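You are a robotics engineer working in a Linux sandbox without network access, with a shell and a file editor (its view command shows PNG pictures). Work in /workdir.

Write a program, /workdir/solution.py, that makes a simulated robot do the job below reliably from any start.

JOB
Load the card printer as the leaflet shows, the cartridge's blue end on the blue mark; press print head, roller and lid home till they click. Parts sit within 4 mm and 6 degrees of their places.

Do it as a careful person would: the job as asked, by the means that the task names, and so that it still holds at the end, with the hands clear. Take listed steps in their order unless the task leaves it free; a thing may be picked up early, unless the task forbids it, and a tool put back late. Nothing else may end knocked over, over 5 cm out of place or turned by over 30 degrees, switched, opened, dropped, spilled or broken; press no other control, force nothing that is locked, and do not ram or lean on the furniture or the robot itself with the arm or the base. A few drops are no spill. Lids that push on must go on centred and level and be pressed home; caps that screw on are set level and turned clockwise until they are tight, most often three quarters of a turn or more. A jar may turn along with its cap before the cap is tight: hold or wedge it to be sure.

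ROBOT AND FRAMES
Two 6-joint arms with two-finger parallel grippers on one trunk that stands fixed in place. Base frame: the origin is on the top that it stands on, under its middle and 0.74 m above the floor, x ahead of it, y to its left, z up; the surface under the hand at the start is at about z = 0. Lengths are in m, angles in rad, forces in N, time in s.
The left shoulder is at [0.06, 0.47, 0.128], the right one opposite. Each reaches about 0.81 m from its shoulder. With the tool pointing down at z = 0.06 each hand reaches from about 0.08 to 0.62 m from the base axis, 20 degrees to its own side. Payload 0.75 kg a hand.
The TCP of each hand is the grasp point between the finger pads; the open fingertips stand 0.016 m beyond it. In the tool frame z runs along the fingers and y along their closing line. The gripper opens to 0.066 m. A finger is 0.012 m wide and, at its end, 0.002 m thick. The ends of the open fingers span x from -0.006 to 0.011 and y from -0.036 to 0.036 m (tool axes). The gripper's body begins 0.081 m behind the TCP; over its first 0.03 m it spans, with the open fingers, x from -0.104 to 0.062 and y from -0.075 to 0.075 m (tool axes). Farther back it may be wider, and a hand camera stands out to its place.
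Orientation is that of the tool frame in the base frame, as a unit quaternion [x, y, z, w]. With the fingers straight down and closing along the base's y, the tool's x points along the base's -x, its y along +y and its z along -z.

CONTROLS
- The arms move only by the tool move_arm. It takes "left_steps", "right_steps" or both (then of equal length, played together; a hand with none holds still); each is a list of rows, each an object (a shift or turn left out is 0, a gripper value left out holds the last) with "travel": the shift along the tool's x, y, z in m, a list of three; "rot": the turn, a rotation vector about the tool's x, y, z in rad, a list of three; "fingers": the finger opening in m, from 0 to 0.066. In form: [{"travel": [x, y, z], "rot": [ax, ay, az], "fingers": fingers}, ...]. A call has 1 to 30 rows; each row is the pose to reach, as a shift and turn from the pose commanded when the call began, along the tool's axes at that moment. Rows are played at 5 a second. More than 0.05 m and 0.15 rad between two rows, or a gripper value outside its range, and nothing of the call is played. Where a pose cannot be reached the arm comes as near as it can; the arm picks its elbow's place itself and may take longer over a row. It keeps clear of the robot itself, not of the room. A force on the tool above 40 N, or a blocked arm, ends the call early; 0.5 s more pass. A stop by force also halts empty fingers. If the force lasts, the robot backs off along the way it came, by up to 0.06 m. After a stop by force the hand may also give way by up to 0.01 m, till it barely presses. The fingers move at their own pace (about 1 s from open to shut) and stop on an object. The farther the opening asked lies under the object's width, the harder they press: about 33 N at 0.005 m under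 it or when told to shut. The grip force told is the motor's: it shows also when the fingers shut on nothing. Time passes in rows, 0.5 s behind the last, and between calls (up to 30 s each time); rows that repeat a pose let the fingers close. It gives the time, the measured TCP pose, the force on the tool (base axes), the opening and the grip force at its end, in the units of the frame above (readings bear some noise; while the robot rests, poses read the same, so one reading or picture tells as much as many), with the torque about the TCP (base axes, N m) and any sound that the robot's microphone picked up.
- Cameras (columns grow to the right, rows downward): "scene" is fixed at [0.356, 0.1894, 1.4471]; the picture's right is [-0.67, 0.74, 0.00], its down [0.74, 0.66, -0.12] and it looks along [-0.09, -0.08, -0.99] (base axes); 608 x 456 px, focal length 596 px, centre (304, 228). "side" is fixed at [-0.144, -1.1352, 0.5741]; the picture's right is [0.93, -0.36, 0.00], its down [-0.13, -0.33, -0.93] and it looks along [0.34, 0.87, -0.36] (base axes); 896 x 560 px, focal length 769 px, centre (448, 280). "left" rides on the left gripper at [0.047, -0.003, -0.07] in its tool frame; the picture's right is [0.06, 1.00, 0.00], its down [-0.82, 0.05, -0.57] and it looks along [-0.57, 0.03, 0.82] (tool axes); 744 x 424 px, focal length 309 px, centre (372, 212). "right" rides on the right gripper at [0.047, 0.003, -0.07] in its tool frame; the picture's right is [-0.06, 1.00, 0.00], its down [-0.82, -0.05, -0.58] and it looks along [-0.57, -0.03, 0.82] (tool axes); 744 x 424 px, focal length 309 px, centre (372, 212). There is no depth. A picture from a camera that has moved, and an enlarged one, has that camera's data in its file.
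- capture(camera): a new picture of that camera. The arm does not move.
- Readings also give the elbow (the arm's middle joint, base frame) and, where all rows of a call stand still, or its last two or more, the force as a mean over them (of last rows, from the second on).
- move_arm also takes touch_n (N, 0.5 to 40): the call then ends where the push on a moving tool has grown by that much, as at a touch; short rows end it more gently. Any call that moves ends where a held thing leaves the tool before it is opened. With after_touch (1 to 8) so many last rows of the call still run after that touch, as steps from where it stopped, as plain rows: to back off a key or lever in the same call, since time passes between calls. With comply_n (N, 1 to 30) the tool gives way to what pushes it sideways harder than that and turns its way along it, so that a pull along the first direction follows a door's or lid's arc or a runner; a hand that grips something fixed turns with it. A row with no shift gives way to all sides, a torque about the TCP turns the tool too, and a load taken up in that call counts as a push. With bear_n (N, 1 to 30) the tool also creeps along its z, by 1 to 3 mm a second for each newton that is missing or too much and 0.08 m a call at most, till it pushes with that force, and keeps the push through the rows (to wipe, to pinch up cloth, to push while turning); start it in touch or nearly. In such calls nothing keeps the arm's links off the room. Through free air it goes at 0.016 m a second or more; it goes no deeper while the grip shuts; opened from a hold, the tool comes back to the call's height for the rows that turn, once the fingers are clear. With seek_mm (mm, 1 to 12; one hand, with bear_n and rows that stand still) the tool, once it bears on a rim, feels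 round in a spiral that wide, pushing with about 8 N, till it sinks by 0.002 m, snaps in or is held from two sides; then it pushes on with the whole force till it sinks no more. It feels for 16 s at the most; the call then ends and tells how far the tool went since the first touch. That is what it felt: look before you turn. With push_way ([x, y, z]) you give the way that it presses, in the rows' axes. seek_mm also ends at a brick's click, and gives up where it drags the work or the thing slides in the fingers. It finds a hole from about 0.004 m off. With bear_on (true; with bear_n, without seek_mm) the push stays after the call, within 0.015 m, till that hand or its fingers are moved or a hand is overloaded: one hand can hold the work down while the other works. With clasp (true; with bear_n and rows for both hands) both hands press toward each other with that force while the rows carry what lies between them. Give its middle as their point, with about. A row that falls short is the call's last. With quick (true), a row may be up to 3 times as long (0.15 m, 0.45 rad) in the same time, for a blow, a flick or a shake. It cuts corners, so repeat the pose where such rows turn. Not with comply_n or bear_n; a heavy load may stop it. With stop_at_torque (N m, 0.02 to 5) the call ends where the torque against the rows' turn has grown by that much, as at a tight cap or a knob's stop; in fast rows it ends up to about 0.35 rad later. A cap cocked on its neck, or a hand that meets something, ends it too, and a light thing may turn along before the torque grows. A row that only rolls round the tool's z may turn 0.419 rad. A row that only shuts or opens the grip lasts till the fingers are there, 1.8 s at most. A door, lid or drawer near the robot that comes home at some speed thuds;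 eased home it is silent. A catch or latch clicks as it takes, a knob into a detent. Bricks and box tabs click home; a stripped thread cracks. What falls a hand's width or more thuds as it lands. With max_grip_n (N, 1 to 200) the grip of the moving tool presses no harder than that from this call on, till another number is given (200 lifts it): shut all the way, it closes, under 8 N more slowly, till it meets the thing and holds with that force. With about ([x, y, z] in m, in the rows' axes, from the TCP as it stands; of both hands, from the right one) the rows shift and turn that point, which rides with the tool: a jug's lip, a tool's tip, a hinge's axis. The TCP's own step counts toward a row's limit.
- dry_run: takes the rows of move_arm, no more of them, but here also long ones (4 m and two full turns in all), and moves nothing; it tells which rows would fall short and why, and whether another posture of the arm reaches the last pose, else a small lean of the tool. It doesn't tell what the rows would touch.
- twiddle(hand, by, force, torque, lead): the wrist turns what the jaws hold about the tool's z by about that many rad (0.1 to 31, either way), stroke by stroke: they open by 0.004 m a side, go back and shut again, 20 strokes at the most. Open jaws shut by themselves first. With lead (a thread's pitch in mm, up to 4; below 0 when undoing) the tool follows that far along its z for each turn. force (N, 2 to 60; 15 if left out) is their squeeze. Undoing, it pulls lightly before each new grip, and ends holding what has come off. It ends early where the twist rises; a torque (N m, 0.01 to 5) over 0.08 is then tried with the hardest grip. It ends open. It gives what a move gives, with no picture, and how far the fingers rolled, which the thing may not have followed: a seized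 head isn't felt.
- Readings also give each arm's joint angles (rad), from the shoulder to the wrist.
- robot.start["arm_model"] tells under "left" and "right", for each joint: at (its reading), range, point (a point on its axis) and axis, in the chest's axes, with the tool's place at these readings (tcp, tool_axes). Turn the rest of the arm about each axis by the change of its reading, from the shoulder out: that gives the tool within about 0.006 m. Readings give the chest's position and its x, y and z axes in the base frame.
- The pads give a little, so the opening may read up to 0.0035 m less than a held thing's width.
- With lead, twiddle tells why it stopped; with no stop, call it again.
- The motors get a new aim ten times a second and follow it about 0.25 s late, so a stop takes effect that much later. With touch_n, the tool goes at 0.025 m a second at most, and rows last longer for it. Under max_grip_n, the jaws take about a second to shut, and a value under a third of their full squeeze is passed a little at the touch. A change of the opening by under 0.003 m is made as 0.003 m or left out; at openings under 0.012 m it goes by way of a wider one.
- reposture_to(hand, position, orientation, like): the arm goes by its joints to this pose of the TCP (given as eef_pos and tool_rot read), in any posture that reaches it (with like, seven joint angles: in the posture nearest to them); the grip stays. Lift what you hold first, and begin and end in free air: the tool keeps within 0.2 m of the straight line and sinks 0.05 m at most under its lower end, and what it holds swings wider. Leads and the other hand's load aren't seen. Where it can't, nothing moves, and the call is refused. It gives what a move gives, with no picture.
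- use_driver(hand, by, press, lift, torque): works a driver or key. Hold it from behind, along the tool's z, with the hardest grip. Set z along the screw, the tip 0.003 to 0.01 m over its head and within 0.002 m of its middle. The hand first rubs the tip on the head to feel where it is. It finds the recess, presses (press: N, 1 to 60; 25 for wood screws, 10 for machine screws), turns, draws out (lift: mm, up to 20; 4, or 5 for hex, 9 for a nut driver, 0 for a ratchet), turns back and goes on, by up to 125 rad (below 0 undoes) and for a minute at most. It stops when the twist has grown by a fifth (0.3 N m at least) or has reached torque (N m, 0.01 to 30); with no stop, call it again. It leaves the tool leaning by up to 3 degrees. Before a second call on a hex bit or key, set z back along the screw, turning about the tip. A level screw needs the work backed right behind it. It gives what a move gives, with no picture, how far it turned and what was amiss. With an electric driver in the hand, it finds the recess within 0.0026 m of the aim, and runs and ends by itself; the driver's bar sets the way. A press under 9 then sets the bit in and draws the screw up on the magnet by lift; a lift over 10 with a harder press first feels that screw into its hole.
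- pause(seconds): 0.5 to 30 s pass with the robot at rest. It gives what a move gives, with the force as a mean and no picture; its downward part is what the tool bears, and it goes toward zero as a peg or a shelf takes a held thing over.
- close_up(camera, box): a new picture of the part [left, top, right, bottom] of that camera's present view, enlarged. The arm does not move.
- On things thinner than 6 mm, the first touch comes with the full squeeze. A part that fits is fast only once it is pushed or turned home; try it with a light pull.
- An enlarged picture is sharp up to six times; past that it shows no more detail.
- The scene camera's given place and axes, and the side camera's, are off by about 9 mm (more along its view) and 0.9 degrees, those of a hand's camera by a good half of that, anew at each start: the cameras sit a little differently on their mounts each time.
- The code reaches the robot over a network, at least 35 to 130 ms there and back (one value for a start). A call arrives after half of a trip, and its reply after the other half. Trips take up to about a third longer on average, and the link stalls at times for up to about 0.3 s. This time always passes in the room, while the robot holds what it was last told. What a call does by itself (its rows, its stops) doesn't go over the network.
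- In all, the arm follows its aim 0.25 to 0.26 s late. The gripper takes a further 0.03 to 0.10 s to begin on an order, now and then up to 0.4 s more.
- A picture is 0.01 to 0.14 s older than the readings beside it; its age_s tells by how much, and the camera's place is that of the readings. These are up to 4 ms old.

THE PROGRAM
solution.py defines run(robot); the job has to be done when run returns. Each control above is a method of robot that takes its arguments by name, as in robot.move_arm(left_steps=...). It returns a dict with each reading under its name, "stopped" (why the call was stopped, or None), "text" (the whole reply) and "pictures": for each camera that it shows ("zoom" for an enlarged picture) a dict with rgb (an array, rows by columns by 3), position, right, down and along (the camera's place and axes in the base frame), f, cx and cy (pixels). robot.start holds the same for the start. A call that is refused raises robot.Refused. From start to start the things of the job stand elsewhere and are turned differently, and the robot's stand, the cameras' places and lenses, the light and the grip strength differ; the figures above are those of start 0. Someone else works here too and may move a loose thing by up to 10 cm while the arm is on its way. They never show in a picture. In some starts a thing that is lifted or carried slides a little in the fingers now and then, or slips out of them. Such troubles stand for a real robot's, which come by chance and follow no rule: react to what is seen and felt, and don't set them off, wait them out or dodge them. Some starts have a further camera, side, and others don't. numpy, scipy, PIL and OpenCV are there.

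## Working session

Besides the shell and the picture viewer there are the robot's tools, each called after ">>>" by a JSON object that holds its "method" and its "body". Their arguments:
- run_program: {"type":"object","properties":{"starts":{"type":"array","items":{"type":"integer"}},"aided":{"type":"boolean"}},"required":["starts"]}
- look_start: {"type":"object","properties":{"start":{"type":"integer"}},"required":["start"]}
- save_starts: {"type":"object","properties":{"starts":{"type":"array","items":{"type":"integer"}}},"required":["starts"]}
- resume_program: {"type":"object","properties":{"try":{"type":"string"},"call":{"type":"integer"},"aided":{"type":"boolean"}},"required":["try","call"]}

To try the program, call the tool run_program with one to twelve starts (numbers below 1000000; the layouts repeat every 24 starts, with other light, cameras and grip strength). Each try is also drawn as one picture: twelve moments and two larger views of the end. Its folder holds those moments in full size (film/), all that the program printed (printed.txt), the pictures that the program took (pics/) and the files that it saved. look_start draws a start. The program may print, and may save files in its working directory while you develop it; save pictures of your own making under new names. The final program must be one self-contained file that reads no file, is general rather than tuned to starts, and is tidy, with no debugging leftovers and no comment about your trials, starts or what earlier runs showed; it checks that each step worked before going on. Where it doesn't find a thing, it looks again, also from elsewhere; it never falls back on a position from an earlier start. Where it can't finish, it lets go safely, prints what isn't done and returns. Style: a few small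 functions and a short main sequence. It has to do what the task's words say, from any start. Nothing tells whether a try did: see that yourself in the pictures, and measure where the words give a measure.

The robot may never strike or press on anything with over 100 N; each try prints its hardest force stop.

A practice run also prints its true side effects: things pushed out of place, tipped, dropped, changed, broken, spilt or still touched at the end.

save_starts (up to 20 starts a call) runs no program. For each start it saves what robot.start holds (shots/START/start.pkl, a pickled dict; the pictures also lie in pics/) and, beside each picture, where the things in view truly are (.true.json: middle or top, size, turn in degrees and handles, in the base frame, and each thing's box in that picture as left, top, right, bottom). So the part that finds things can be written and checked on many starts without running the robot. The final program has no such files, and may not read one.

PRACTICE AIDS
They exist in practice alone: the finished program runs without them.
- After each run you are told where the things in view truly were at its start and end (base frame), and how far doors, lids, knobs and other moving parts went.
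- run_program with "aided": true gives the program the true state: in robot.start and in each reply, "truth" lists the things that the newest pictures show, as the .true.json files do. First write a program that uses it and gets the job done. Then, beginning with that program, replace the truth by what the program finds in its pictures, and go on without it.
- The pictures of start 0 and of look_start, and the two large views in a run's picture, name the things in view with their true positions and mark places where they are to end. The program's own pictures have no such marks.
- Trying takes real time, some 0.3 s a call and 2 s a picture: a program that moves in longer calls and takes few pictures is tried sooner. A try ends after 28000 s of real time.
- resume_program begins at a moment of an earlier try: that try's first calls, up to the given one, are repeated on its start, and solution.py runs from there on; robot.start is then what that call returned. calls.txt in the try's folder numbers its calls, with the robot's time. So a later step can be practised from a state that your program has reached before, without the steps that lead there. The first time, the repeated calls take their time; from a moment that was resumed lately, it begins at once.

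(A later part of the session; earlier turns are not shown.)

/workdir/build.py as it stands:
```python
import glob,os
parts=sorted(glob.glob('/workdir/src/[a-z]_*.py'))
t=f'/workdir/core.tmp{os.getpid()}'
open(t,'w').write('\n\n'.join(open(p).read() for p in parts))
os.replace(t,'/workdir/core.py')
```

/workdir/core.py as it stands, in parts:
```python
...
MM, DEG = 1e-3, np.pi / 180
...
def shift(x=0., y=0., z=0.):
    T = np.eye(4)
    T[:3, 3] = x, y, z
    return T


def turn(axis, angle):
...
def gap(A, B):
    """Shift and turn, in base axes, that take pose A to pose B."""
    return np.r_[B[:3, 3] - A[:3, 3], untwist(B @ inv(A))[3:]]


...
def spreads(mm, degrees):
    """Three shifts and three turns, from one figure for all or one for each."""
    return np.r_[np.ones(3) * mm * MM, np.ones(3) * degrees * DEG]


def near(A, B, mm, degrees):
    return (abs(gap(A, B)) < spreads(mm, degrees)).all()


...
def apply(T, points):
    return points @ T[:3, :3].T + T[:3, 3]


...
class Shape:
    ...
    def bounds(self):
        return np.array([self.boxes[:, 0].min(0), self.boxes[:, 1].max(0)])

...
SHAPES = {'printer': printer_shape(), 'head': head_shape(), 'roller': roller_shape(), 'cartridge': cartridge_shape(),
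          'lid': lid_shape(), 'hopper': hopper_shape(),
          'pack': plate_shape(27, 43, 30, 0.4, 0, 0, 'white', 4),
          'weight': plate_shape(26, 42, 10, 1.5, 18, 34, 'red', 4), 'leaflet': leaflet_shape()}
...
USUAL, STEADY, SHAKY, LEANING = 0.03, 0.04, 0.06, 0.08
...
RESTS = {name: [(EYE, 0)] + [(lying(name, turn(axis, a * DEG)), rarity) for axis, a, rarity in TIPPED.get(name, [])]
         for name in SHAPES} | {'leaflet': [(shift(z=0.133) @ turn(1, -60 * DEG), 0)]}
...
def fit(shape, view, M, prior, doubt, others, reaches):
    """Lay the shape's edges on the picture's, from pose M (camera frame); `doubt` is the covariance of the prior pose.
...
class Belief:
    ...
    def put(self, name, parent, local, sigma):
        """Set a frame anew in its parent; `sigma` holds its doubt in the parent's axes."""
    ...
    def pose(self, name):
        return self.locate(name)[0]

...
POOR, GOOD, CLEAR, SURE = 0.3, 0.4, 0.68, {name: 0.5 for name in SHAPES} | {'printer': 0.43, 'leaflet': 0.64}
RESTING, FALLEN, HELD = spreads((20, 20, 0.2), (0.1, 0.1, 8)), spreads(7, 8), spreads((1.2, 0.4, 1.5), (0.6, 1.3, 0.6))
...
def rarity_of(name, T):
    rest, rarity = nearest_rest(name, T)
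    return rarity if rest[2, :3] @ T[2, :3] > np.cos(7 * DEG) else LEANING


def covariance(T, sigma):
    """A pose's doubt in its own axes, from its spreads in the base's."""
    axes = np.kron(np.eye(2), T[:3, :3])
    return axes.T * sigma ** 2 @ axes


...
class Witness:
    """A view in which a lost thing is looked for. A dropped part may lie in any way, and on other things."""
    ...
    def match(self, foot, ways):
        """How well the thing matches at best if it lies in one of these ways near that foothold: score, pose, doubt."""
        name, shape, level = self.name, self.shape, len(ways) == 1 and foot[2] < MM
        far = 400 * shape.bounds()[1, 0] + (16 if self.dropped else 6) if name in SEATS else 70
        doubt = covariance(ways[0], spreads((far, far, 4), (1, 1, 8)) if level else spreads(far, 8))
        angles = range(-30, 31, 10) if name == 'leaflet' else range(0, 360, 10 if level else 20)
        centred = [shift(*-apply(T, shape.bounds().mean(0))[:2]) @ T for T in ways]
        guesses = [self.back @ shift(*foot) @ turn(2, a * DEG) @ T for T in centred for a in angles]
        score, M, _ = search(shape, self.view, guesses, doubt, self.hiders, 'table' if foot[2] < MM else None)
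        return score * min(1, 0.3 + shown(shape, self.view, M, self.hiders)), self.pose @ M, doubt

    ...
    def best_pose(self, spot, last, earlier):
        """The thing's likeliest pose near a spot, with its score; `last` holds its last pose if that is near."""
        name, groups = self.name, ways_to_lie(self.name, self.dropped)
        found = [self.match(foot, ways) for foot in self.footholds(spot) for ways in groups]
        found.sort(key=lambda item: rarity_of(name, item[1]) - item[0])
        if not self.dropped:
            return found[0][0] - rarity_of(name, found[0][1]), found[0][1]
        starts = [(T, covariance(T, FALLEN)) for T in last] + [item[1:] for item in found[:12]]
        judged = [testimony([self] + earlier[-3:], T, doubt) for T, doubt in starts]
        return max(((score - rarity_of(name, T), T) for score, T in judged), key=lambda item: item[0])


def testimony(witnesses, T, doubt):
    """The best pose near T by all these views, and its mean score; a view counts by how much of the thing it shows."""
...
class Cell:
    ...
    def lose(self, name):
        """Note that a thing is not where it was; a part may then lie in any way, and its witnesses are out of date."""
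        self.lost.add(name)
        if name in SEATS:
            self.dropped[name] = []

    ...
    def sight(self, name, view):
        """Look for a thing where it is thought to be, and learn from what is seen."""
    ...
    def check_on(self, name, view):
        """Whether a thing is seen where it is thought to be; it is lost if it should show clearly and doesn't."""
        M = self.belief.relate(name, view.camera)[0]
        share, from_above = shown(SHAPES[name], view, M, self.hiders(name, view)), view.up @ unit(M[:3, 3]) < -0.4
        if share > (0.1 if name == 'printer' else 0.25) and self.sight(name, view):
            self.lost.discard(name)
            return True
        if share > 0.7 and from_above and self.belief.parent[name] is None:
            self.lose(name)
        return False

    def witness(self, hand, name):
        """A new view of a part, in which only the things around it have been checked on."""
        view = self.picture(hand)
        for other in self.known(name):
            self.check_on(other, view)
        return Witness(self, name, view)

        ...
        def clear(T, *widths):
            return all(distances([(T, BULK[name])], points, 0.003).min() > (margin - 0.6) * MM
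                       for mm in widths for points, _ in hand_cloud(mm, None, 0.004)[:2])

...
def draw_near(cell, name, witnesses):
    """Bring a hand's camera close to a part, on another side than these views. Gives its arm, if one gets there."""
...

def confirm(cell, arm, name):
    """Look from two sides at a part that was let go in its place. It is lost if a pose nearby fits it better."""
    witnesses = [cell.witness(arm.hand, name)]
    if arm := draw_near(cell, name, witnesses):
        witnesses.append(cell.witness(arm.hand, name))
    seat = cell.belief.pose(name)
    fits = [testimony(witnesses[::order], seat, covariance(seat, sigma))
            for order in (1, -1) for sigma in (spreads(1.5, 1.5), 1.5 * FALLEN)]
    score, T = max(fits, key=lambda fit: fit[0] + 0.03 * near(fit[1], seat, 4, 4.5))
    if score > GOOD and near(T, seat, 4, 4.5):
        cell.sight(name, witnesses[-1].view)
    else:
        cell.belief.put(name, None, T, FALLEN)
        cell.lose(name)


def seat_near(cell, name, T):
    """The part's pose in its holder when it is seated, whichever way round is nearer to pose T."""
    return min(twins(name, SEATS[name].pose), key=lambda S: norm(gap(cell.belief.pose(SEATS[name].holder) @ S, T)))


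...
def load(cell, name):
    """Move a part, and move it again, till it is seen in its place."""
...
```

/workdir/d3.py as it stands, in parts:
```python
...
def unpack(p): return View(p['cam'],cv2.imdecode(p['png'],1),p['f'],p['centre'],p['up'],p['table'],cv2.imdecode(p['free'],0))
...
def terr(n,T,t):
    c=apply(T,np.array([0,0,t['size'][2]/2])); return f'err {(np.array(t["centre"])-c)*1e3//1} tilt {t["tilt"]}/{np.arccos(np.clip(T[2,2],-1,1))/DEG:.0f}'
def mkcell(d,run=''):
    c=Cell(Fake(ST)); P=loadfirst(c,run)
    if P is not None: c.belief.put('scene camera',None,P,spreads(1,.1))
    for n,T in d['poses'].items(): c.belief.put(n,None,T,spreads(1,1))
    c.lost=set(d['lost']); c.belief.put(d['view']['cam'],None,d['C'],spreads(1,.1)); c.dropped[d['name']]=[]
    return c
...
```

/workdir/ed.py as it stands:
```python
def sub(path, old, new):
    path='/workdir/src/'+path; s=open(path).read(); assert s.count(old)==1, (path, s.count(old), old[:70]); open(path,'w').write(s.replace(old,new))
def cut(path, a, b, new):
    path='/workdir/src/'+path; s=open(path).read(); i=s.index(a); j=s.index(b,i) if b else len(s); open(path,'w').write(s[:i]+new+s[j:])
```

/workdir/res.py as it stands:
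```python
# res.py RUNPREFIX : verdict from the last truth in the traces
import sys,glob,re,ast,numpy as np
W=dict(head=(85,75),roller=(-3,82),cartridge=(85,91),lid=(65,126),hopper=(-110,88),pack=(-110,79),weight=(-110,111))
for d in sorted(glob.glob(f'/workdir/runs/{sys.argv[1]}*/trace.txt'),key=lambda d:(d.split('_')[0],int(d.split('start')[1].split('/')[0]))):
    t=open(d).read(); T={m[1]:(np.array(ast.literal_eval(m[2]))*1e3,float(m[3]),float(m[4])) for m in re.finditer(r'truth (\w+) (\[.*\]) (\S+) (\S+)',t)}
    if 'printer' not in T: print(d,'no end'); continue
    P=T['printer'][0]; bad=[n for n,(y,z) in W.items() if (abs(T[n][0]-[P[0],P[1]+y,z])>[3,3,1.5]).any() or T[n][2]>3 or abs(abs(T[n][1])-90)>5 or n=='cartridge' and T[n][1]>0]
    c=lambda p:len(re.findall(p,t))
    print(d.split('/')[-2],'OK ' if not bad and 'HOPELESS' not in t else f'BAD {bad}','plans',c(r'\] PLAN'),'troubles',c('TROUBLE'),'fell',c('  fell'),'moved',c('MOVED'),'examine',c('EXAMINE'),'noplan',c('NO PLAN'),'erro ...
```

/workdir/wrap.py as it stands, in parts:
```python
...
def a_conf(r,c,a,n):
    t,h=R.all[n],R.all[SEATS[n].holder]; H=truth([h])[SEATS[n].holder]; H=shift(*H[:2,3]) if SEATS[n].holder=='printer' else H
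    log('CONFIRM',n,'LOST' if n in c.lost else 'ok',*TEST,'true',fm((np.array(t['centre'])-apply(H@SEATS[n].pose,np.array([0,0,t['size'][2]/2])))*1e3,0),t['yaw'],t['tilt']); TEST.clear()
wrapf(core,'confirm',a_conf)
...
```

View /workdir/v.png

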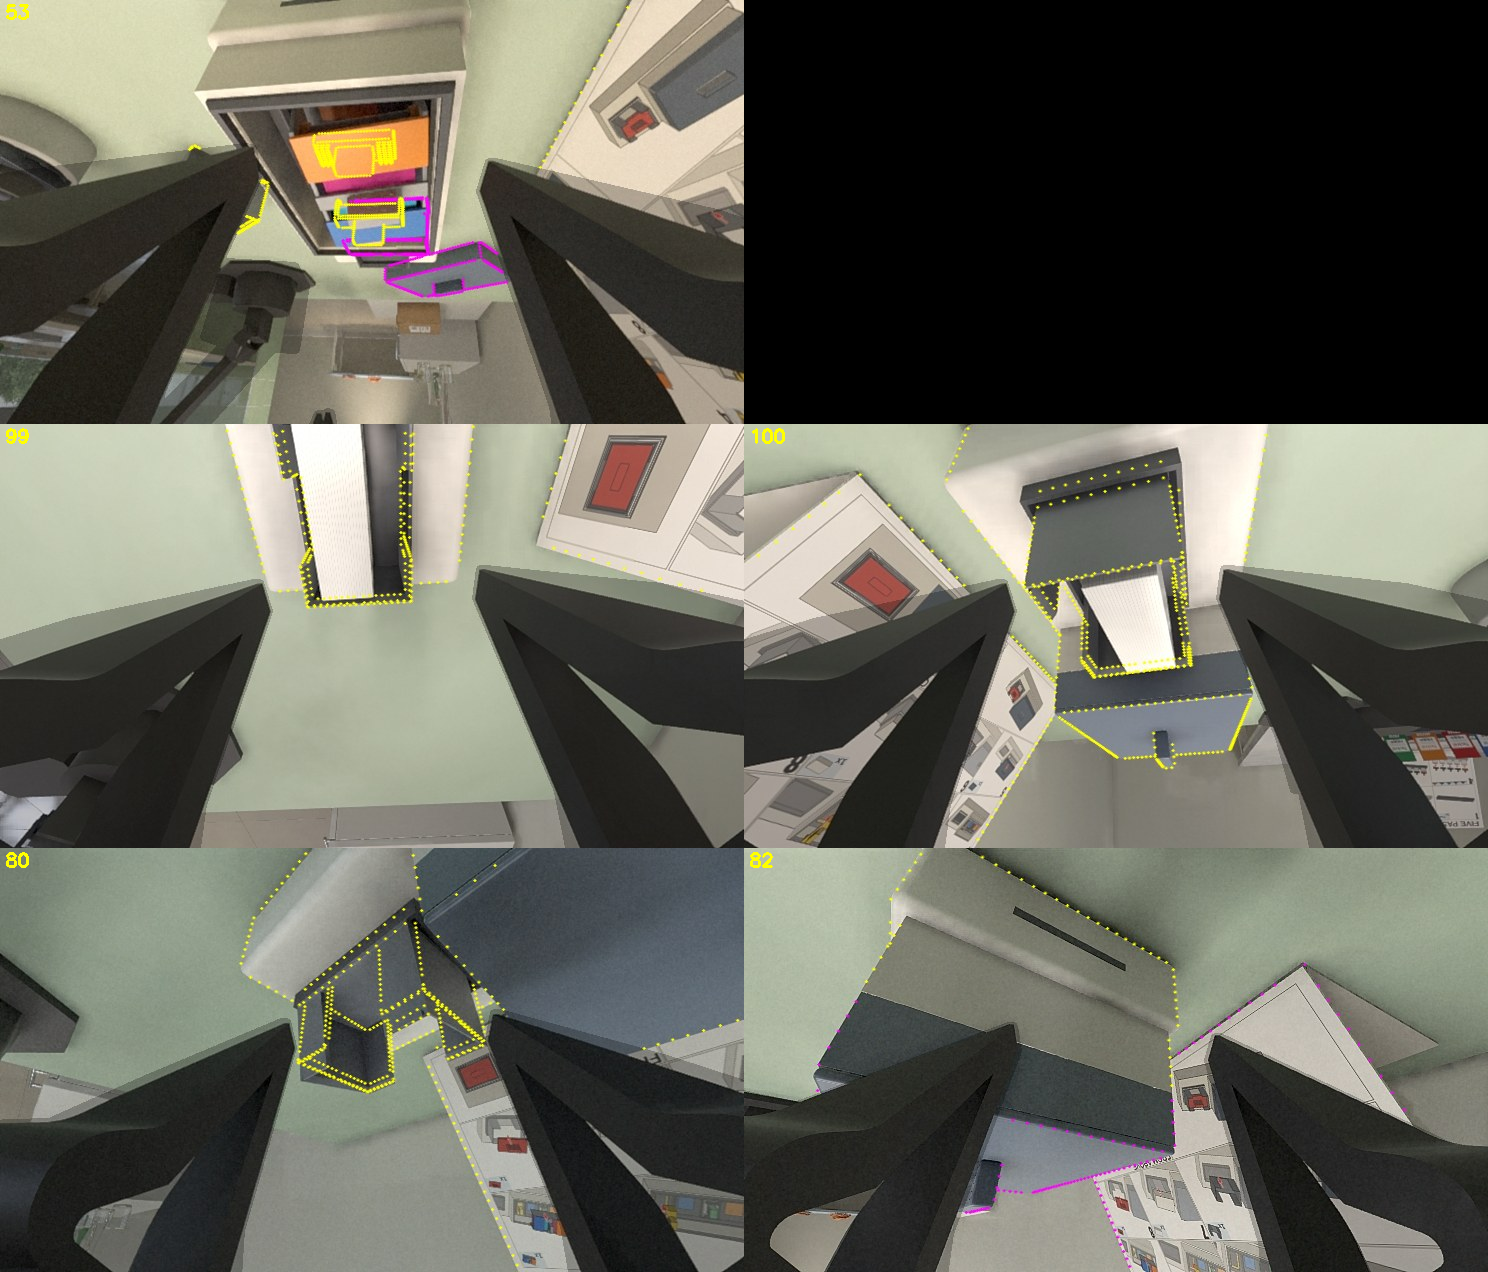

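```bash
cd /workdir && export OMP_NUM_THREADS=1 && sed -n '/^def lying/,$p' src/b_shapes.py; cat cf1.py; grep -n "dropped" src/*.py | cut -c1-170
```

```text
def lying(name, T):
    """The pose of a thing that is turned as in T and touches the table at the origin."""
    R = shift(*-T[:3, 3]) @ T
    return shift(z=-min(apply(R, corners(*box.T / MM))[:, 2].min() for box in SHAPES[name].boxes)) @ R


# How a part may rest other than upright: the axis that it is turned about, by how much, and how rare that is.
USUAL, STEADY, SHAKY, LEANING = 0.03, 0.04, 0.06, 0.08
TIPPED = {'head': [(1, 90, 0), (1, 107, USUAL), (0, 90, SHAKY), (0, 133, SHAKY), (0, 180, SHAKY)],
          'roller': [(1, 90, 0), (1, 100, SHAKY), (0, 90, STEADY), (0, 131, SHAKY), (0, 180, SHAKY)],
          'cartridge': [(axis, g * a, rarity) for g in (-1, 1)
                        for axis, a, rarity in ((1, 90, STEADY), (0, 90, STEADY), (1, 135, SHAKY), (0, 158, SHAKY))],
          'lid': [(1, 90, STEADY), (1, 159, SHAKY), (0, 180, SHAKY)],
          'hopper': [(1, 90, STEADY), (0, 90, STEADY), (0, 180, SHAKY)], 'pack': [(1, 90, STEADY), (0, 90, STEADY)],
          'weight': [(1, 130, STEADY), (0, 135, STEADY), (1, 90, SHAKY), (0, 90, SHAKY), (0, 180, SHAKY)]}
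RESTS = {name: [(EYE, 0)] + [(lying(name, turn(axis, a * DEG)), rarity) for axis, a, rarity in TIPPED.get(name, [])]
         for name in SHAPES} | {'leaflet': [(shift(z=0.133) @ turn(1, -60 * DEG), 0)]}
KEY_COLOUR = {'printer': [], 'leaflet': [], 'lid': ['slate'], 'cartridge': ['blue', 'orange'], 'weight': ['red'],
              'roller': ['yellow'], 'head': ['green'], 'pack': ['white'], 'hopper': ['grey', 'white']}
KEY_TINTS = {name: [TINT[colour] for colour in colours] for name, colours in KEY_COLOUR.items()}
SMALL = 'head', 'roller'
ROOM = room_shape()


def twins(name, T):
    """The poses in which a thing is the same as at T: each part but the cartridge can be turned half round."""
    return [T] if name in ('cartridge', 'printer', 'leaflet') else [T, T @ turn(2, np.pi)]


def ways_to_lie(name, dropped):
    """Groups of poses at the origin: each rest by itself, and for a dropped part all others by their tilt."""
    arc = 2 * np.pi / len(twins(name, EYE))
    leanings = [[lying(name, turn(0, tilt) @ turn(2, a)) for a in np.arange(0, arc - 0.1, 20 * DEG / np.sin(tilt))]
                for tilt in np.arange(20, 90 if name == 'pack' else 180, 20) * DEG]
    return [[rest] for rest, rarity in RESTS[name] if dropped or rarity <= USUAL] + leanings * dropped
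# post-release views of seated parts: seat score against the best free pose
from wrap import *
import wrap, glob
wrap.log=lambda *a:None
class Pic:
    def __init__(s,f,start): s.f=f; s.start=start; s.all={}
    def capture(s,camera):
        d=json.load(open(s.f)); d['rgb']=cv2.imread(s.f[:-4]+'png')[...,::-1].copy(); return {'pictures':{camera:d}}
def cases(pattern):
  for run in sorted(glob.glob(f'/workdir/runs/{pattern}')):
    if not os.path.exists(run+'/trace.txt'): continue
    L=open(run+'/trace.txt').read().split('\n')
    for i,l in enumerate(L):
        m=re.match(r'\[(\d+)\] SEATED (\w+)',l)
        if not m or SEATS[m[2]].clicks or 'look' not in L[i-1] or not os.path.exists(f'{run}/state_{m[1]}.pkl'): continue
        hand=L[i-1].split()[2]
        c,_=restore(f'{run}/state_{m[1]}.pkl'); P=tool_pose(SIDE[hand],c.belief.readings[hand])@c.mounts[hand]
        f=min(glob.glob(f'{run}/pics/*_{hand}.json'),key=lambda f:norm(json.load(open(f))['position']-P[:3,3]))
        c.robot=Pic(f,None); yield run,m[2],c,c.picture(hand)
if __name__=='__main__':
  for run,n,c,v in cases(sys.argv[1]):
    b=c.belief; M,doubt=b.expect(n,v.camera); sh=SHAPES[n]; H=c.hiders(n,v); o=[]
    for D in (3*doubt,doubt+2*np.diag(FALLEN**2)):
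        s,N,I=search(sh,v,guesses_around(sh,M,D),D,H,None); o.append(s)
    print(run[-11:],n,f'shown {shown(sh,v,M,H):.2f} {o[0]:.2f} {o[1]-o[0]:+.2f}',fm(gap(b.pose(n),b.pose(v.camera)@N)*U,0),flush=True)
src/b_shapes.py:250:def ways_to_lie(name, dropped):
src/b_shapes.py:251:    """Groups of poses at the origin: each rest by itself, and for a dropped part all others by their tilt."""
src/b_shapes.py:255:    return [[rest] for rest, rarity in RESTS[name] if dropped or rarity <= USUAL] + leanings * dropped
src/f_look.py:61:    """A view in which a lost thing is looked for. A dropped part may lie in any way, and on other things."""
src/f_look.py:64:        self.name, self.shape, self.view, self.dropped = name, SHAPES.get(name), view, name in cell.dropped
src/f_look.py:77:            due = view.colours[(tints, *view.at(uv))] if self.dropped and shape is not SHAPES['leaflet'] else 1
src/f_look.py:91:        amount = self.strange * view.colours[KEY_TINTS[self.name]].max(0).clip(0.3 * self.dropped)
src/f_look.py:99:        heights = np.arange(0, 0.15 if self.dropped else MM, 3 * MM)[:, None]
src/f_look.py:107:        far = 400 * shape.bounds()[1, 0] + (16 if self.dropped else 6) if name in SEATS else 70
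src/f_look.py:121:        if self.dropped:
src/f_look.py:128:        name, groups = self.name, ways_to_lie(self.name, self.dropped)
src/f_look.py:131:        if not self.dropped:
src/f_look.py:163:        self.clutter, self.dropped = np.zeros(self.overview.free.shape), {}
src/f_look.py:172:            self.dropped[name] = []
src/f_look.py:306:            score, T = witness.best_pose(spot, last, self.dropped.get(name))
src/f_look.py:308:            if witness.dropped or score > SURE[name]:
src/f_look.py:310:            if witness.dropped and score > CLEAR:
src/f_look.py:316:        for name, witness in {witness.name: witness for _, _, witness in finds[::-1] if witness.dropped}.items():
src/f_look.py:317:            self.dropped[name] = self.dropped[name][-4:] + [witness]
src/f_look.py:320:            if name in self.lost and (score > GOOD if witness.dropped else not self.taken(name, T)):
src/f_look.py:323:                resting = not witness.dropped or near(T, rested(name, T), 10, 7)
src/h_task.py:32:                cell.dropped.setdefault(name, [])
src/h_task.py:37:    """Whether the hand's camera sees the part; for a dropped one, all ways that it may lie are weighed anew."""
src/h_task.py:38:    cell.lost |= cell.dropped.keys() & {name}
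src/h_task.py:109:    """Find a part and plan for it; a dropped one needs two witnesses, and more if there seems no way to move it."""
src/h_task.py:113:        if name not in cell.dropped or len(cell.dropped[name]) > 1 or looks > 1:
src/h_task.py:117:            cell.dropped.setdefault(name, [])
src/h_task.py:118:        if arm := draw_near(cell, name, cell.dropped[name]):
src/h_task.py:162:    cell.dropped.pop(name, None)
src/h_task.py:335:    if not cell.lost and not cell.dropped:
```

```bash
cd /workdir && export OMP_NUM_THREADS=1 && python3 - <<'E'
from ed import *
cut('h_task.py','def confirm(','def seat_near','''def confirm(cell, arm, name):
    """Look from two sides at a part that was let go in its place, and see whether another pose there fits it better."""
    witnesses = [cell.witness(arm.hand, name)]
    if arm := draw_near(cell, name, witnesses):
        witnesses.append(cell.witness(arm.hand, name))
    seat = cell.belief.pose(name)
    rivals = [(seat @ centred(name, rest), 1.5 * FALLEN) for rest, rarity in RESTS[name] if rarity <= STEADY]
    fits = [testimony(witnesses[::order], T, covariance(T, sigma))
            for T, sigma in [(seat, spreads(1.5, 1.5))] + rivals for order in (1, -1)]
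    score, T = max(fits, key=lambda fit: fit[0] + 0.03 * near(fit[1], seat, 4, 4.5))
    if not (in_place := near(T, seat, 4, 4.5)):
        cell.belief.put(name, None, T, FALLEN / 2)
    cell.sight(name, witnesses[-1].view)
    if score < (GOOD if in_place else 0.6):
        cell.lose(name)


''')
sub('b_shapes.py','''# How a part may rest other''','''def centred(name, T):
    """Pose T shifted so that the thing's middle is over the origin."""
    return shift(*-apply(T, SHAPES[name].bounds().mean(0))[:2]) @ T


# How a part may rest other''')
sub('f_look.py','''        centred = [shift(*-apply(T, shape.bounds().mean(0))[:2]) @ T for T in ways]
        guesses = [self.back @ shift(*foot) @ turn(2, a * DEG) @ T for T in centred for a in angles]
''','''        guesses = [self.back @ shift(*foot) @ turn(2, a * DEG) @ centred(name, T) for T in ways for a in angles]
''')
sub('f_look.py','''        self.clutter, self.dropped = np.zeros(self.overview.free.shape), {}
''','''        self.clutter, self.dropped, self.lost_at = np.zeros(self.overview.free.shape), {}, {}
''')
sub('f_look.py','''            self.dropped[name] = []

''','''            self.dropped[name] = []
            self.lost_at.setdefault(name, self.belief.pose(name))

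    def oddness(self, name, T):
        """How much speaks against a lost part being at pose T: it seldom lies in a rare way, or gets far."""
        way = norm(gap(self.lost_at.get(name, T), T)[:2])
        return rarity_of(name, T) + 0.4 * np.clip(way - 0.1, 0, 0.2)

''')
sub('f_look.py','''        return max(((score - rarity_of(name, T), T) for score, T in judged), key=lambda item: item[0])''',
'''        return max(((score - self.cell.oddness(name, T), T) for score, T in judged), key=lambda item: item[0])''')
sub('f_look.py','''        if share > 0.7 and from_above and self.belief.parent[name] is None:
''','''        covered = name == 'printer' and self.dropped
        if share > 0.7 and from_above and self.belief.parent[name] is None and not covered:
''')
sub('h_task.py','''    cell.dropped.pop(name, None)
''','''    cell.dropped.pop(name, None)
    cell.lost_at.pop(name, None)
''')
E
cat > cf2.py <<'E'
# confirm.pkl replay
from d3 import *
import core
from multiprocessing import Pool
def job(a):
    run,G=a; n=G[0]['name']; W=[]
    for d in G:
        c=mkcell(d,run); c.dropped.clear(); W.append(Witness(c,n,unpack(d['view'])))
    seat=G[-1]['poses'][n]; t0=time.time()
    rivals=[(seat @ centred(n, rest), 1.5 * FALLEN) for rest, rarity in RESTS[n] if rarity <= STEADY]
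    fits=[testimony(W[::o], T, covariance(T, s)) for T, s in [(seat, spreads(1.5, 1.5))] + rivals for o in (1, -1)]
    s,T=max(fits,key=lambda f:f[0]+.03*near(f[1],seat,4,4.5)); ok=near(T,seat,4,4.5)
    return f"{run[5:]} {n} {'ok  ' if ok else 'OFF '} in {max([f[0] for f in fits if near(f[1],seat,4,4.5)],default=0):.2f} out {max([f[0] for f in fits if not near(f[1],seat,4,4.5)],default=0):.2f} {terr(n,T,G[-1]['true'])} {time.time()-t0:.0f}s"
J=[]
for f in sorted(glob.glob(f'runs/{sys.argv[1]}*/confirm.pkl')):
    G=[]
    for d in pickle.load(open(f,'rb')):
        if G and d['k']==G[-1][-1]['k']+1 and d['name']==G[-1][-1]['name']: G[-1].append(d)
        else: G.append([d])
    J+=[(os.path.dirname(f),g) for g in G]
for r in Pool(2).imap(job,J): print(r,flush=True)
E
time python3 cf2.py '03[34]'
```

```text
033_start13 cartridge ok   in 0.74 out 0.45 err [-6.  1. -1.] tilt 0/0 10s
033_start13 hopper ok   in 0.67 out 0.51 err [-6.  1. -1.] tilt 0/0 9s
033_start13 pack ok   in 0.75 out 0.52 err [-8.  1. -1.] tilt 0/1 4s
033_start13 weight ok   in 0.78 out 0.80 err [-8.  2.  0.] tilt 0/1 4s
033_start21 cartridge ok   in 0.68 out 0.53 err [-1.  1. -1.] tilt 0/0 11s
033_start21 hopper ok   in 0.68 out 0.51 err [ 0.  0. -2.] tilt 0/0 9s
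033_start21 pack ok   in 0.86 out 0.49 err [-1.  0. -1.] tilt 0/0 4s
033_start21 weight ok   in 0.71 out 0.70 err [-3. -1.  0.] tilt 0/1 5s
033_start23 cartridge ok   in 0.71 out 0.54 err [-1. -4. -2.] tilt 0/0 10s
033_start23 hopper ok   in 0.68 out 0.53 err [-4. -3. -2.] tilt 0/0 8s
033_start23 pack ok   in 0.80 out 0.61 err [-4. -4. -1.] tilt 0/1 4s
033_start23 weight ok   in 0.72 out 0.66 err [-5. -3.  3.] tilt 0/1 4s
033_start4 cartridge ok   in 0.73 out 0.44 err [-9. -9. -2.] tilt 0/0 11s
033_start4 hopper ok   in 0.63 out 0.49 err [-11.  -9.  -2.] tilt 0/0 8s
033_start4 pack ok   in 0.77 out 0.47 err [-11.  -9.  -2.] tilt 0/0 4s
033_start4 weight ok   in 0.80 out 0.80 err [-11.  -9.  -1.] tilt 0/0 4s
033_start47 cartridge ok   in 0.72 out 0.63 err [ 2.  0. -1.] tilt 0/1 11s
033_start47 hopper ok   in 0.70 out 0.50 err [ 3. -1. -1.] tilt 0/0 8s
033_start47 pack ok   in 0.81 out 0.55 err [ 2.  0. -2.] tilt 0/0 4s
033_start47 weight ok   in 0.76 out 0.72 err [ 2. -2. -1.] tilt 0/1 5s
033_start7 cartridge ok   in 0.70 out 0.48 err [-1.  0. -2.] tilt 0/0 11s
033_start7 hopper ok   in 0.65 out 0.48 err [-1.  1. -2.] tilt 0/0 9s
033_start7 pack ok   in 0.74 out 0.46 err [-1. -2. -1.] tilt 0/0 4s
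033_start7 weight ok   in 0.74 out 0.74 err [ 0. -2.  0.] tilt 0/1 4s
034_start36 cartridge ok   in 0.76 out 0.42 err [ 4.  5. -1.] tilt 0/0 10s
034_start36 hopper OFF  in 0.51 out 0.64 err [ 5.  5. -2.] tilt 10/10 8s
034_start36 hopper ok   in 0.66 out 0.49 err [ 6.  6. -2.] tilt 0/0 9s
034_start36 pack OFF  in 0.45 out 0.64 err [  5. -33.   6.] tilt 34/124 3s
034_start37 cartridge ok   in 0.76 out 0.50 err [-1. -4. -2.] tilt 0/0 11s
034_start37 hopper OFF  in 0.49 out 0.61 err [-4. -2. -2.] tilt 10/10 9s
034_start38 cartridge ok   in 0.71 out 0.49 err [-4.  3. -1.] tilt 0/1 10s
034_start38 hopper OFF  in 0.00 out 0.68 err [-2.  3. -1.] tilt 7/7 9s
034_start38 hopper ok   in 0.66 out 0.45 err [-3.  4.  0.] tilt 0/0 9s
034_start38 pack OFF  in 0.60 out 0.86 err [-3.  5. -1.] tilt 90/90 3s
034_start38 weight OFF  in 0.39 out 0.74 err [-2.  3.  0.] tilt 0/2 4s
034_start39 cartridge OFF  in 0.00 out 0.76 err [-4. -5. -2.] tilt 0/0 10s
034_start39 cartridge ok   in 0.72 out 0.50 err [-3. -4. -1.] tilt 0/0 11s
034_start39 hopper OFF  in 0.00 out 0.63 err [-4. -4. -3.] tilt 0/0 8s
034_start40 cartridge OFF  in 0.40 out 0.70 err [ 4.  2. -2.] tilt 10/10 10s
034_start40 cartridge ok   in 0.72 out 0.48 err [ 3.  1. -2.] tilt 0/1 11s
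034_start41 cartridge OFF  in 0.00 out 0.69 err [-7. -4. -2.] tilt 3/2 10s
034_start41 cartridge ok   in 0.71 out 0.45 err [-6. -4. -2.] tilt 0/0 10s
real	2m50.816s
user	5m26.824s
sys	0m0.728s
```

```bash
cd /workdir && export OMP_NUM_THREADS=1 && sed -e "s/{terr(n,T,G\[-1\]\['true'\])}/{[(round(float(f[0]),2),(gap(seat,f[1])*U).round().astype(int).tolist()) for f in fits]}/" -e "s/for g in G\]/for g in G if g[0]['name']=='weight']/" cf2.py > cf3.py && python3 cf3.py '033' | sed 's/, / /g'
```

```text
033_start13 weight ok   in 0.78 out 0.80 [(0.77 [2 4 0 1 0 0]) (0.76 [2 1 0 0 0 0]) (0.77 [2 3 0 1 0 0]) (0.78 [2 1 0 0 0 0]) (0.61 [-2 1 18 0 153 1]) (0.64 [-1 5 17 0 158 1]) (0.8 [1 1 10 180 -1 0]) (0.45 [4 0 38 145 -2 1])] 4s
033_start21 weight ok   in 0.71 out 0.70 [(0.71 [3 0 0 0 0 0]) (0.71 [0 -1 -3 -1 1 0]) (0.71 [3 0 0 0 1 0]) (0.7 [0 -1 -2 -1 0 0]) (0.59 [4 2 7 -1 -135 39]) (0.49 [17 0 8 -16 -127 4]) (0.7 [1 0 9 -180 0 -5]) (0.43 [-2 -4 19 -162 -13 -18])] 4s
033_start23 weight ok   in 0.72 out 0.66 [(0.71 [-2 1 0 -1 -1 0]) (0.72 [0 0 -3 -1 0 0]) (0.71 [-3 1 -1 -1 -1 0]) (0.72 [0 0 -3 -1 0 0]) (0.54 [0 -1 9 7 -142 -16]) (0.54 [4 -1 4 -8 -142 -13]) (0.53 [0 -4 21 -171 -1 2]) (0.66 [-1 0 8 -179 0 -8])] 4s
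033_start4 weight ok   in 0.80 out 0.80 [(0.78 [2 2 -1 -1 1 0]) (0.78 [1 0 0 0 0 1]) (0.78 [2 2 -1 -1 1 1]) (0.8 [1 0 0 0 0 1]) (0.8 [1 0 10 -1 180 1]) (0.49 [19 3 10 -3 -128 3]) (0.57 [2 4 14 -162 -4 5]) (0.74 [5 9 20 -174 -2 45])] 4s
033_start47 weight ok   in 0.76 out 0.72 [(0.74 [-1 -2 0 1 2 0]) (0.73 [-1 -1 0 -1 0 0]) (0.75 [-1 -2 0 1 2 0]) (0.76 [-1 -1 0 -2 0 0]) (0.55 [-13 -3 15 -1 150 1]) (0.7 [-2 -9 5 1 142 -1]) (0.34 [10 16 41 137 -7 18]) (0.72 [0 0 14 175 -4 -11])] 4s
033_start7 weight ok   in 0.74 out 0.74 [(0.73 [1 2 1 0 -1 0]) (0.74 [4 0 0 0 -1 0]) (0.74 [1 2 1 0 -2 0]) (0.74 [4 0 0 0 -1 0]) (0.49 [12 0 8 22 -115 -3]) (0.38 [18 -1 11 -1 -135 14]) (0.44 [-2 -1 18 -164 -11 -22]) (0.46 [0 -14 14 -166 11 -3])] 4s
```

```bash
cd /workdir && export OMP_NUM_THREADS=1 && python3 - <<'E'
from ed import *
cut('h_task.py','    rivals = [(seat @ centred','def seat_near','''    rests = RESTS[name] if name == 'pack' else RESTS[name][:1]  # The pack also fits into the hopper on its side.
    starts = [(seat, spreads(1.5, 1.5))] + [(seat @ centred(name, rest), 1.5 * FALLEN) for rest, _ in rests]
    fits = [testimony(witnesses[::order], T, covariance(T, sigma)) for T, sigma in starts for order in (1, -1)]
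    score, T = max(fits, key=lambda fit: fit[0] + 0.03 * near(fit[1], seat, 4, 4.5))
    if not (in_place := near(T, seat, 4, 4.5)):
        cell.belief.put(name, None, T, FALLEN / 2)
    cell.sight(name, witnesses[-1].view)
    if score < (GOOD if in_place else 0.58) or not near(T, seat, 25, 20):
        cell.lose(name)


''')
E
python3 build.py; grep -n "def near" -A3 core.py; sed -i 's/"cap":3000/"cap":5000/' inject.json; sed -i "s/log('CONFIRM',n,'LOST' if n in c.lost else 'ok',/log('CONFIRM',n,'LOST' if n in c.lost else 'ok' if c.belief.parent[n] else 'OFF',/" wrap.py; cat inject.json
```

```text
62:def near(A, B, mm, degrees):
63-    return (abs(gap(A, B)) < spreads(mm, degrees)).all()
64-
65-
--
887:def nearest_rest(name, T):
888-    rests = [(rest @ turn(2, a), rarity) for rest, rarity in RESTS[name] for a in (0, np.pi)]
889-    return max(rests, key=lambda item: item[0][2, :3] @ T[2, :3])
890-
{"cap":5000,"held":1,"mis":{"hopper":1,"pack":0.6,"weight":0.6,"cartridge":0.5},"mismax":1}
```

>>> {"method": "run_program", "body": {"starts": [36,37,38,42,43], "aided": true}}

```text
start 36: the program ran to its end; ended at 1139 s after 489 calls; force stops 0; side effects: none; picture: runs/035_start36/film.png
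truly, at the start (base frame, m): ribbon cartridge middle [0.329, 0.296, 0.031], turned 166.0 degrees; card hopper middle [0.178, -0.229, 0.028], turned 36.0 degrees; blank card pack middle [0.152, 0.044, 0.015], turned 149.0 degrees; card weight middle [0.568, 0.328, 0.017], turned -153.0 degrees; print head middle [0.47, 0.191, 0.012], turned -10.0 degrees; cleaning roller middle [0.244, 0.496, 0.01], turned 148.0 degrees; printer lid middle [0.362, -0.442, 0.028], turned -31.0 degrees; card printer middle [0.355, -0.015, 0.053], turned -90.0 degrees; card printer leaflet middle [0.613, -0.037, 0.133], turned -87.0 degrees
truly, at the end (base frame, m): ribbon cartridge middle [0.355, 0.07, 0.091], turned -90.0 degrees; card hopper middle [0.355, -0.126, 0.088], turned -90.0 degrees; blank card pack middle [0.356, -0.126, 0.079], turned -90.0 degrees; card weight middle [0.355, -0.127, 0.111], turned 89.0 degrees; print head middle [0.355, 0.07, 0.075], turned 90.0 degrees; cleaning roller middle [0.355, -0.018, 0.082], turned 90.0 degrees; printer lid middle [0.355, 0.05, 0.126], turned -90.0 degrees

start 37: the program ran to its end; ended at 1116 s after 455 calls; force stops 0; side effects: none; picture: runs/035_start37/film.png
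truly, at the start (base frame, m): ribbon cartridge middle [0.398, 0.322, 0.031], turned 139.0 degrees; card hopper middle [0.159, -0.2, 0.028], turned -43.0 degrees; blank card pack middle [0.03, 0.14, 0.015], turned -114.0 degrees; card weight middle [0.251, 0.456, 0.017], turned -97.0 degrees; print head middle [0.19, 0.021, 0.012], turned 171.0 degrees; cleaning roller middle [0.137, 0.15, 0.01], turned -12.0 degrees; printer lid middle [0.362, -0.375, 0.028], turned 109.0 degrees; card printer middle [0.305, -0.015, 0.053], turned -90.0 degrees; card printer leaflet middle [0.56, 0.006, 0.133], turned -85.0 degrees
truly, at the end (base frame, m): ribbon cartridge middle [0.305, 0.07, 0.091], turned -90.0 degrees; card hopper middle [0.305, -0.125, 0.088], turned 90.0 degrees; blank card pack middle [0.306, -0.124, 0.079], turned 90.0 degrees; card weight middle [0.307, -0.126, 0.111], turned 90.0 degrees; print head middle [0.305, 0.07, 0.075], turned -90.0 degrees; cleaning roller middle [0.305, -0.018, 0.082], turned 90.0 degrees; printer lid middle [0.305, 0.05, 0.126], turned -90.0 degrees

start 38: the program ran to its end; ended at 1053 s after 432 calls; force stops 0; side effects: none; picture: runs/035_start38/film.png
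truly, at the start (base frame, m): ribbon cartridge middle [0.362, 0.231, 0.031], turned -17.0 degrees; card hopper middle [0.193, -0.12, 0.028], turned -27.0 degrees; blank card pack middle [0.093, 0.312, 0.015], turned -180.0 degrees; card weight middle [0.351, 0.358, 0.017], turned -139.0 degrees; print head middle [0.509, 0.302, 0.012], turned -128.0 degrees; cleaning roller middle [0.15, 0.14, 0.01], turned -166.0 degrees; printer lid middle [0.593, -0.418, 0.028], turned 116.0 degrees; card printer middle [0.355, -0.065, 0.053], turned -90.0 degrees; card printer leaflet middle [0.619, -0.026, 0.133], turned -93.0 degrees
truly, at the end (base frame, m): ribbon cartridge middle [0.355, 0.02, 0.091], turned -90.0 degrees; card hopper middle [0.355, -0.176, 0.088], turned 90.0 degrees; blank card pack middle [0.354, -0.176, 0.079], turned -90.0 degrees; card weight middle [0.353, -0.177, 0.111], turned 90.0 degrees; cleaning roller middle [0.355, -0.068, 0.082], turned 90.0 degrees; printer lid middle [0.355, 0.0, 0.126], turned -90.0 degrees

start 42: the program ran to its end; ended at 1854 s after 588 calls; force stops 0; side effects: none; picture: runs/035_start42/film.png
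truly, at the start (base frame, m): ribbon cartridge middle [0.411, 0.22, 0.031], turned -4.0 degrees; card hopper middle [0.168, -0.196, 0.028], turned -10.0 degrees; blank card pack middle [0.265, 0.414, 0.015], turned 35.0 degrees; card weight middle [0.246, 0.231, 0.017], turned -5.0 degrees; print head middle [0.176, -0.074, 0.012], turned 83.0 degrees; cleaning roller middle [0.499, 0.325, 0.01], turned -17.0 degrees; printer lid middle [0.488, -0.415, 0.028], turned 81.0 degrees; card printer middle [0.355, -0.065, 0.053], turned -90.0 degrees; card printer leaflet middle [0.601, -0.038, 0.133], turned -89.0 degrees
truly, at the end (base frame, m): ribbon cartridge middle [0.355, 0.02, 0.091], turned -90.0 degrees; card hopper middle [0.355, -0.176, 0.088], turned 90.0 degrees; blank card pack middle [0.356, -0.176, 0.079], turned -90.0 degrees; card weight middle [0.356, -0.176, 0.111], turned 89.0 degrees; print head middle [0.355, 0.02, 0.075], turned 90.0 degrees; cleaning roller middle [0.355, -0.068, 0.082], turned -90.0 degrees; printer lid middle [0.355, 0.0, 0.126], turned -90.0 degrees

start 43: the program ran to its end; ended at 1231 s after 524 calls; force stops 0; side effects: none; picture: runs/035_start43/film.png
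truly, at the start (base frame, m): ribbon cartridge middle [0.406, 0.335, 0.031], turned 56.0 degrees; card hopper middle [0.151, -0.106, 0.028], turned 150.0 degrees; blank card pack middle [0.264, 0.466, 0.015], turned 101.0 degrees; card weight middle [0.13, 0.044, 0.017], turned 68.0 degrees; print head middle [0.483, 0.189, 0.012], turned 43.0 degrees; cleaning roller middle [0.127, 0.309, 0.01], turned 127.0 degrees; printer lid middle [0.363, -0.332, 0.028], turned -166.0 degrees; card printer middle [0.355, 0.035, 0.053], turned -90.0 degrees; card printer leaflet middle [0.634, 0.04, 0.133], turned -90.0 degrees
truly, at the end (base frame, m): ribbon cartridge middle [0.355, 0.121, 0.091], turned -90.0 degrees; card hopper middle [0.355, -0.076, 0.088], turned -90.0 degrees; blank card pack middle [0.354, -0.076, 0.079], turned 90.0 degrees; card weight middle [0.353, -0.075, 0.111], turned -90.0 degrees; print head middle [0.355, 0.12, 0.075], turned -90.0 degrees; printer lid middle [0.355, 0.1, 0.126], turned 90.0 degrees
```

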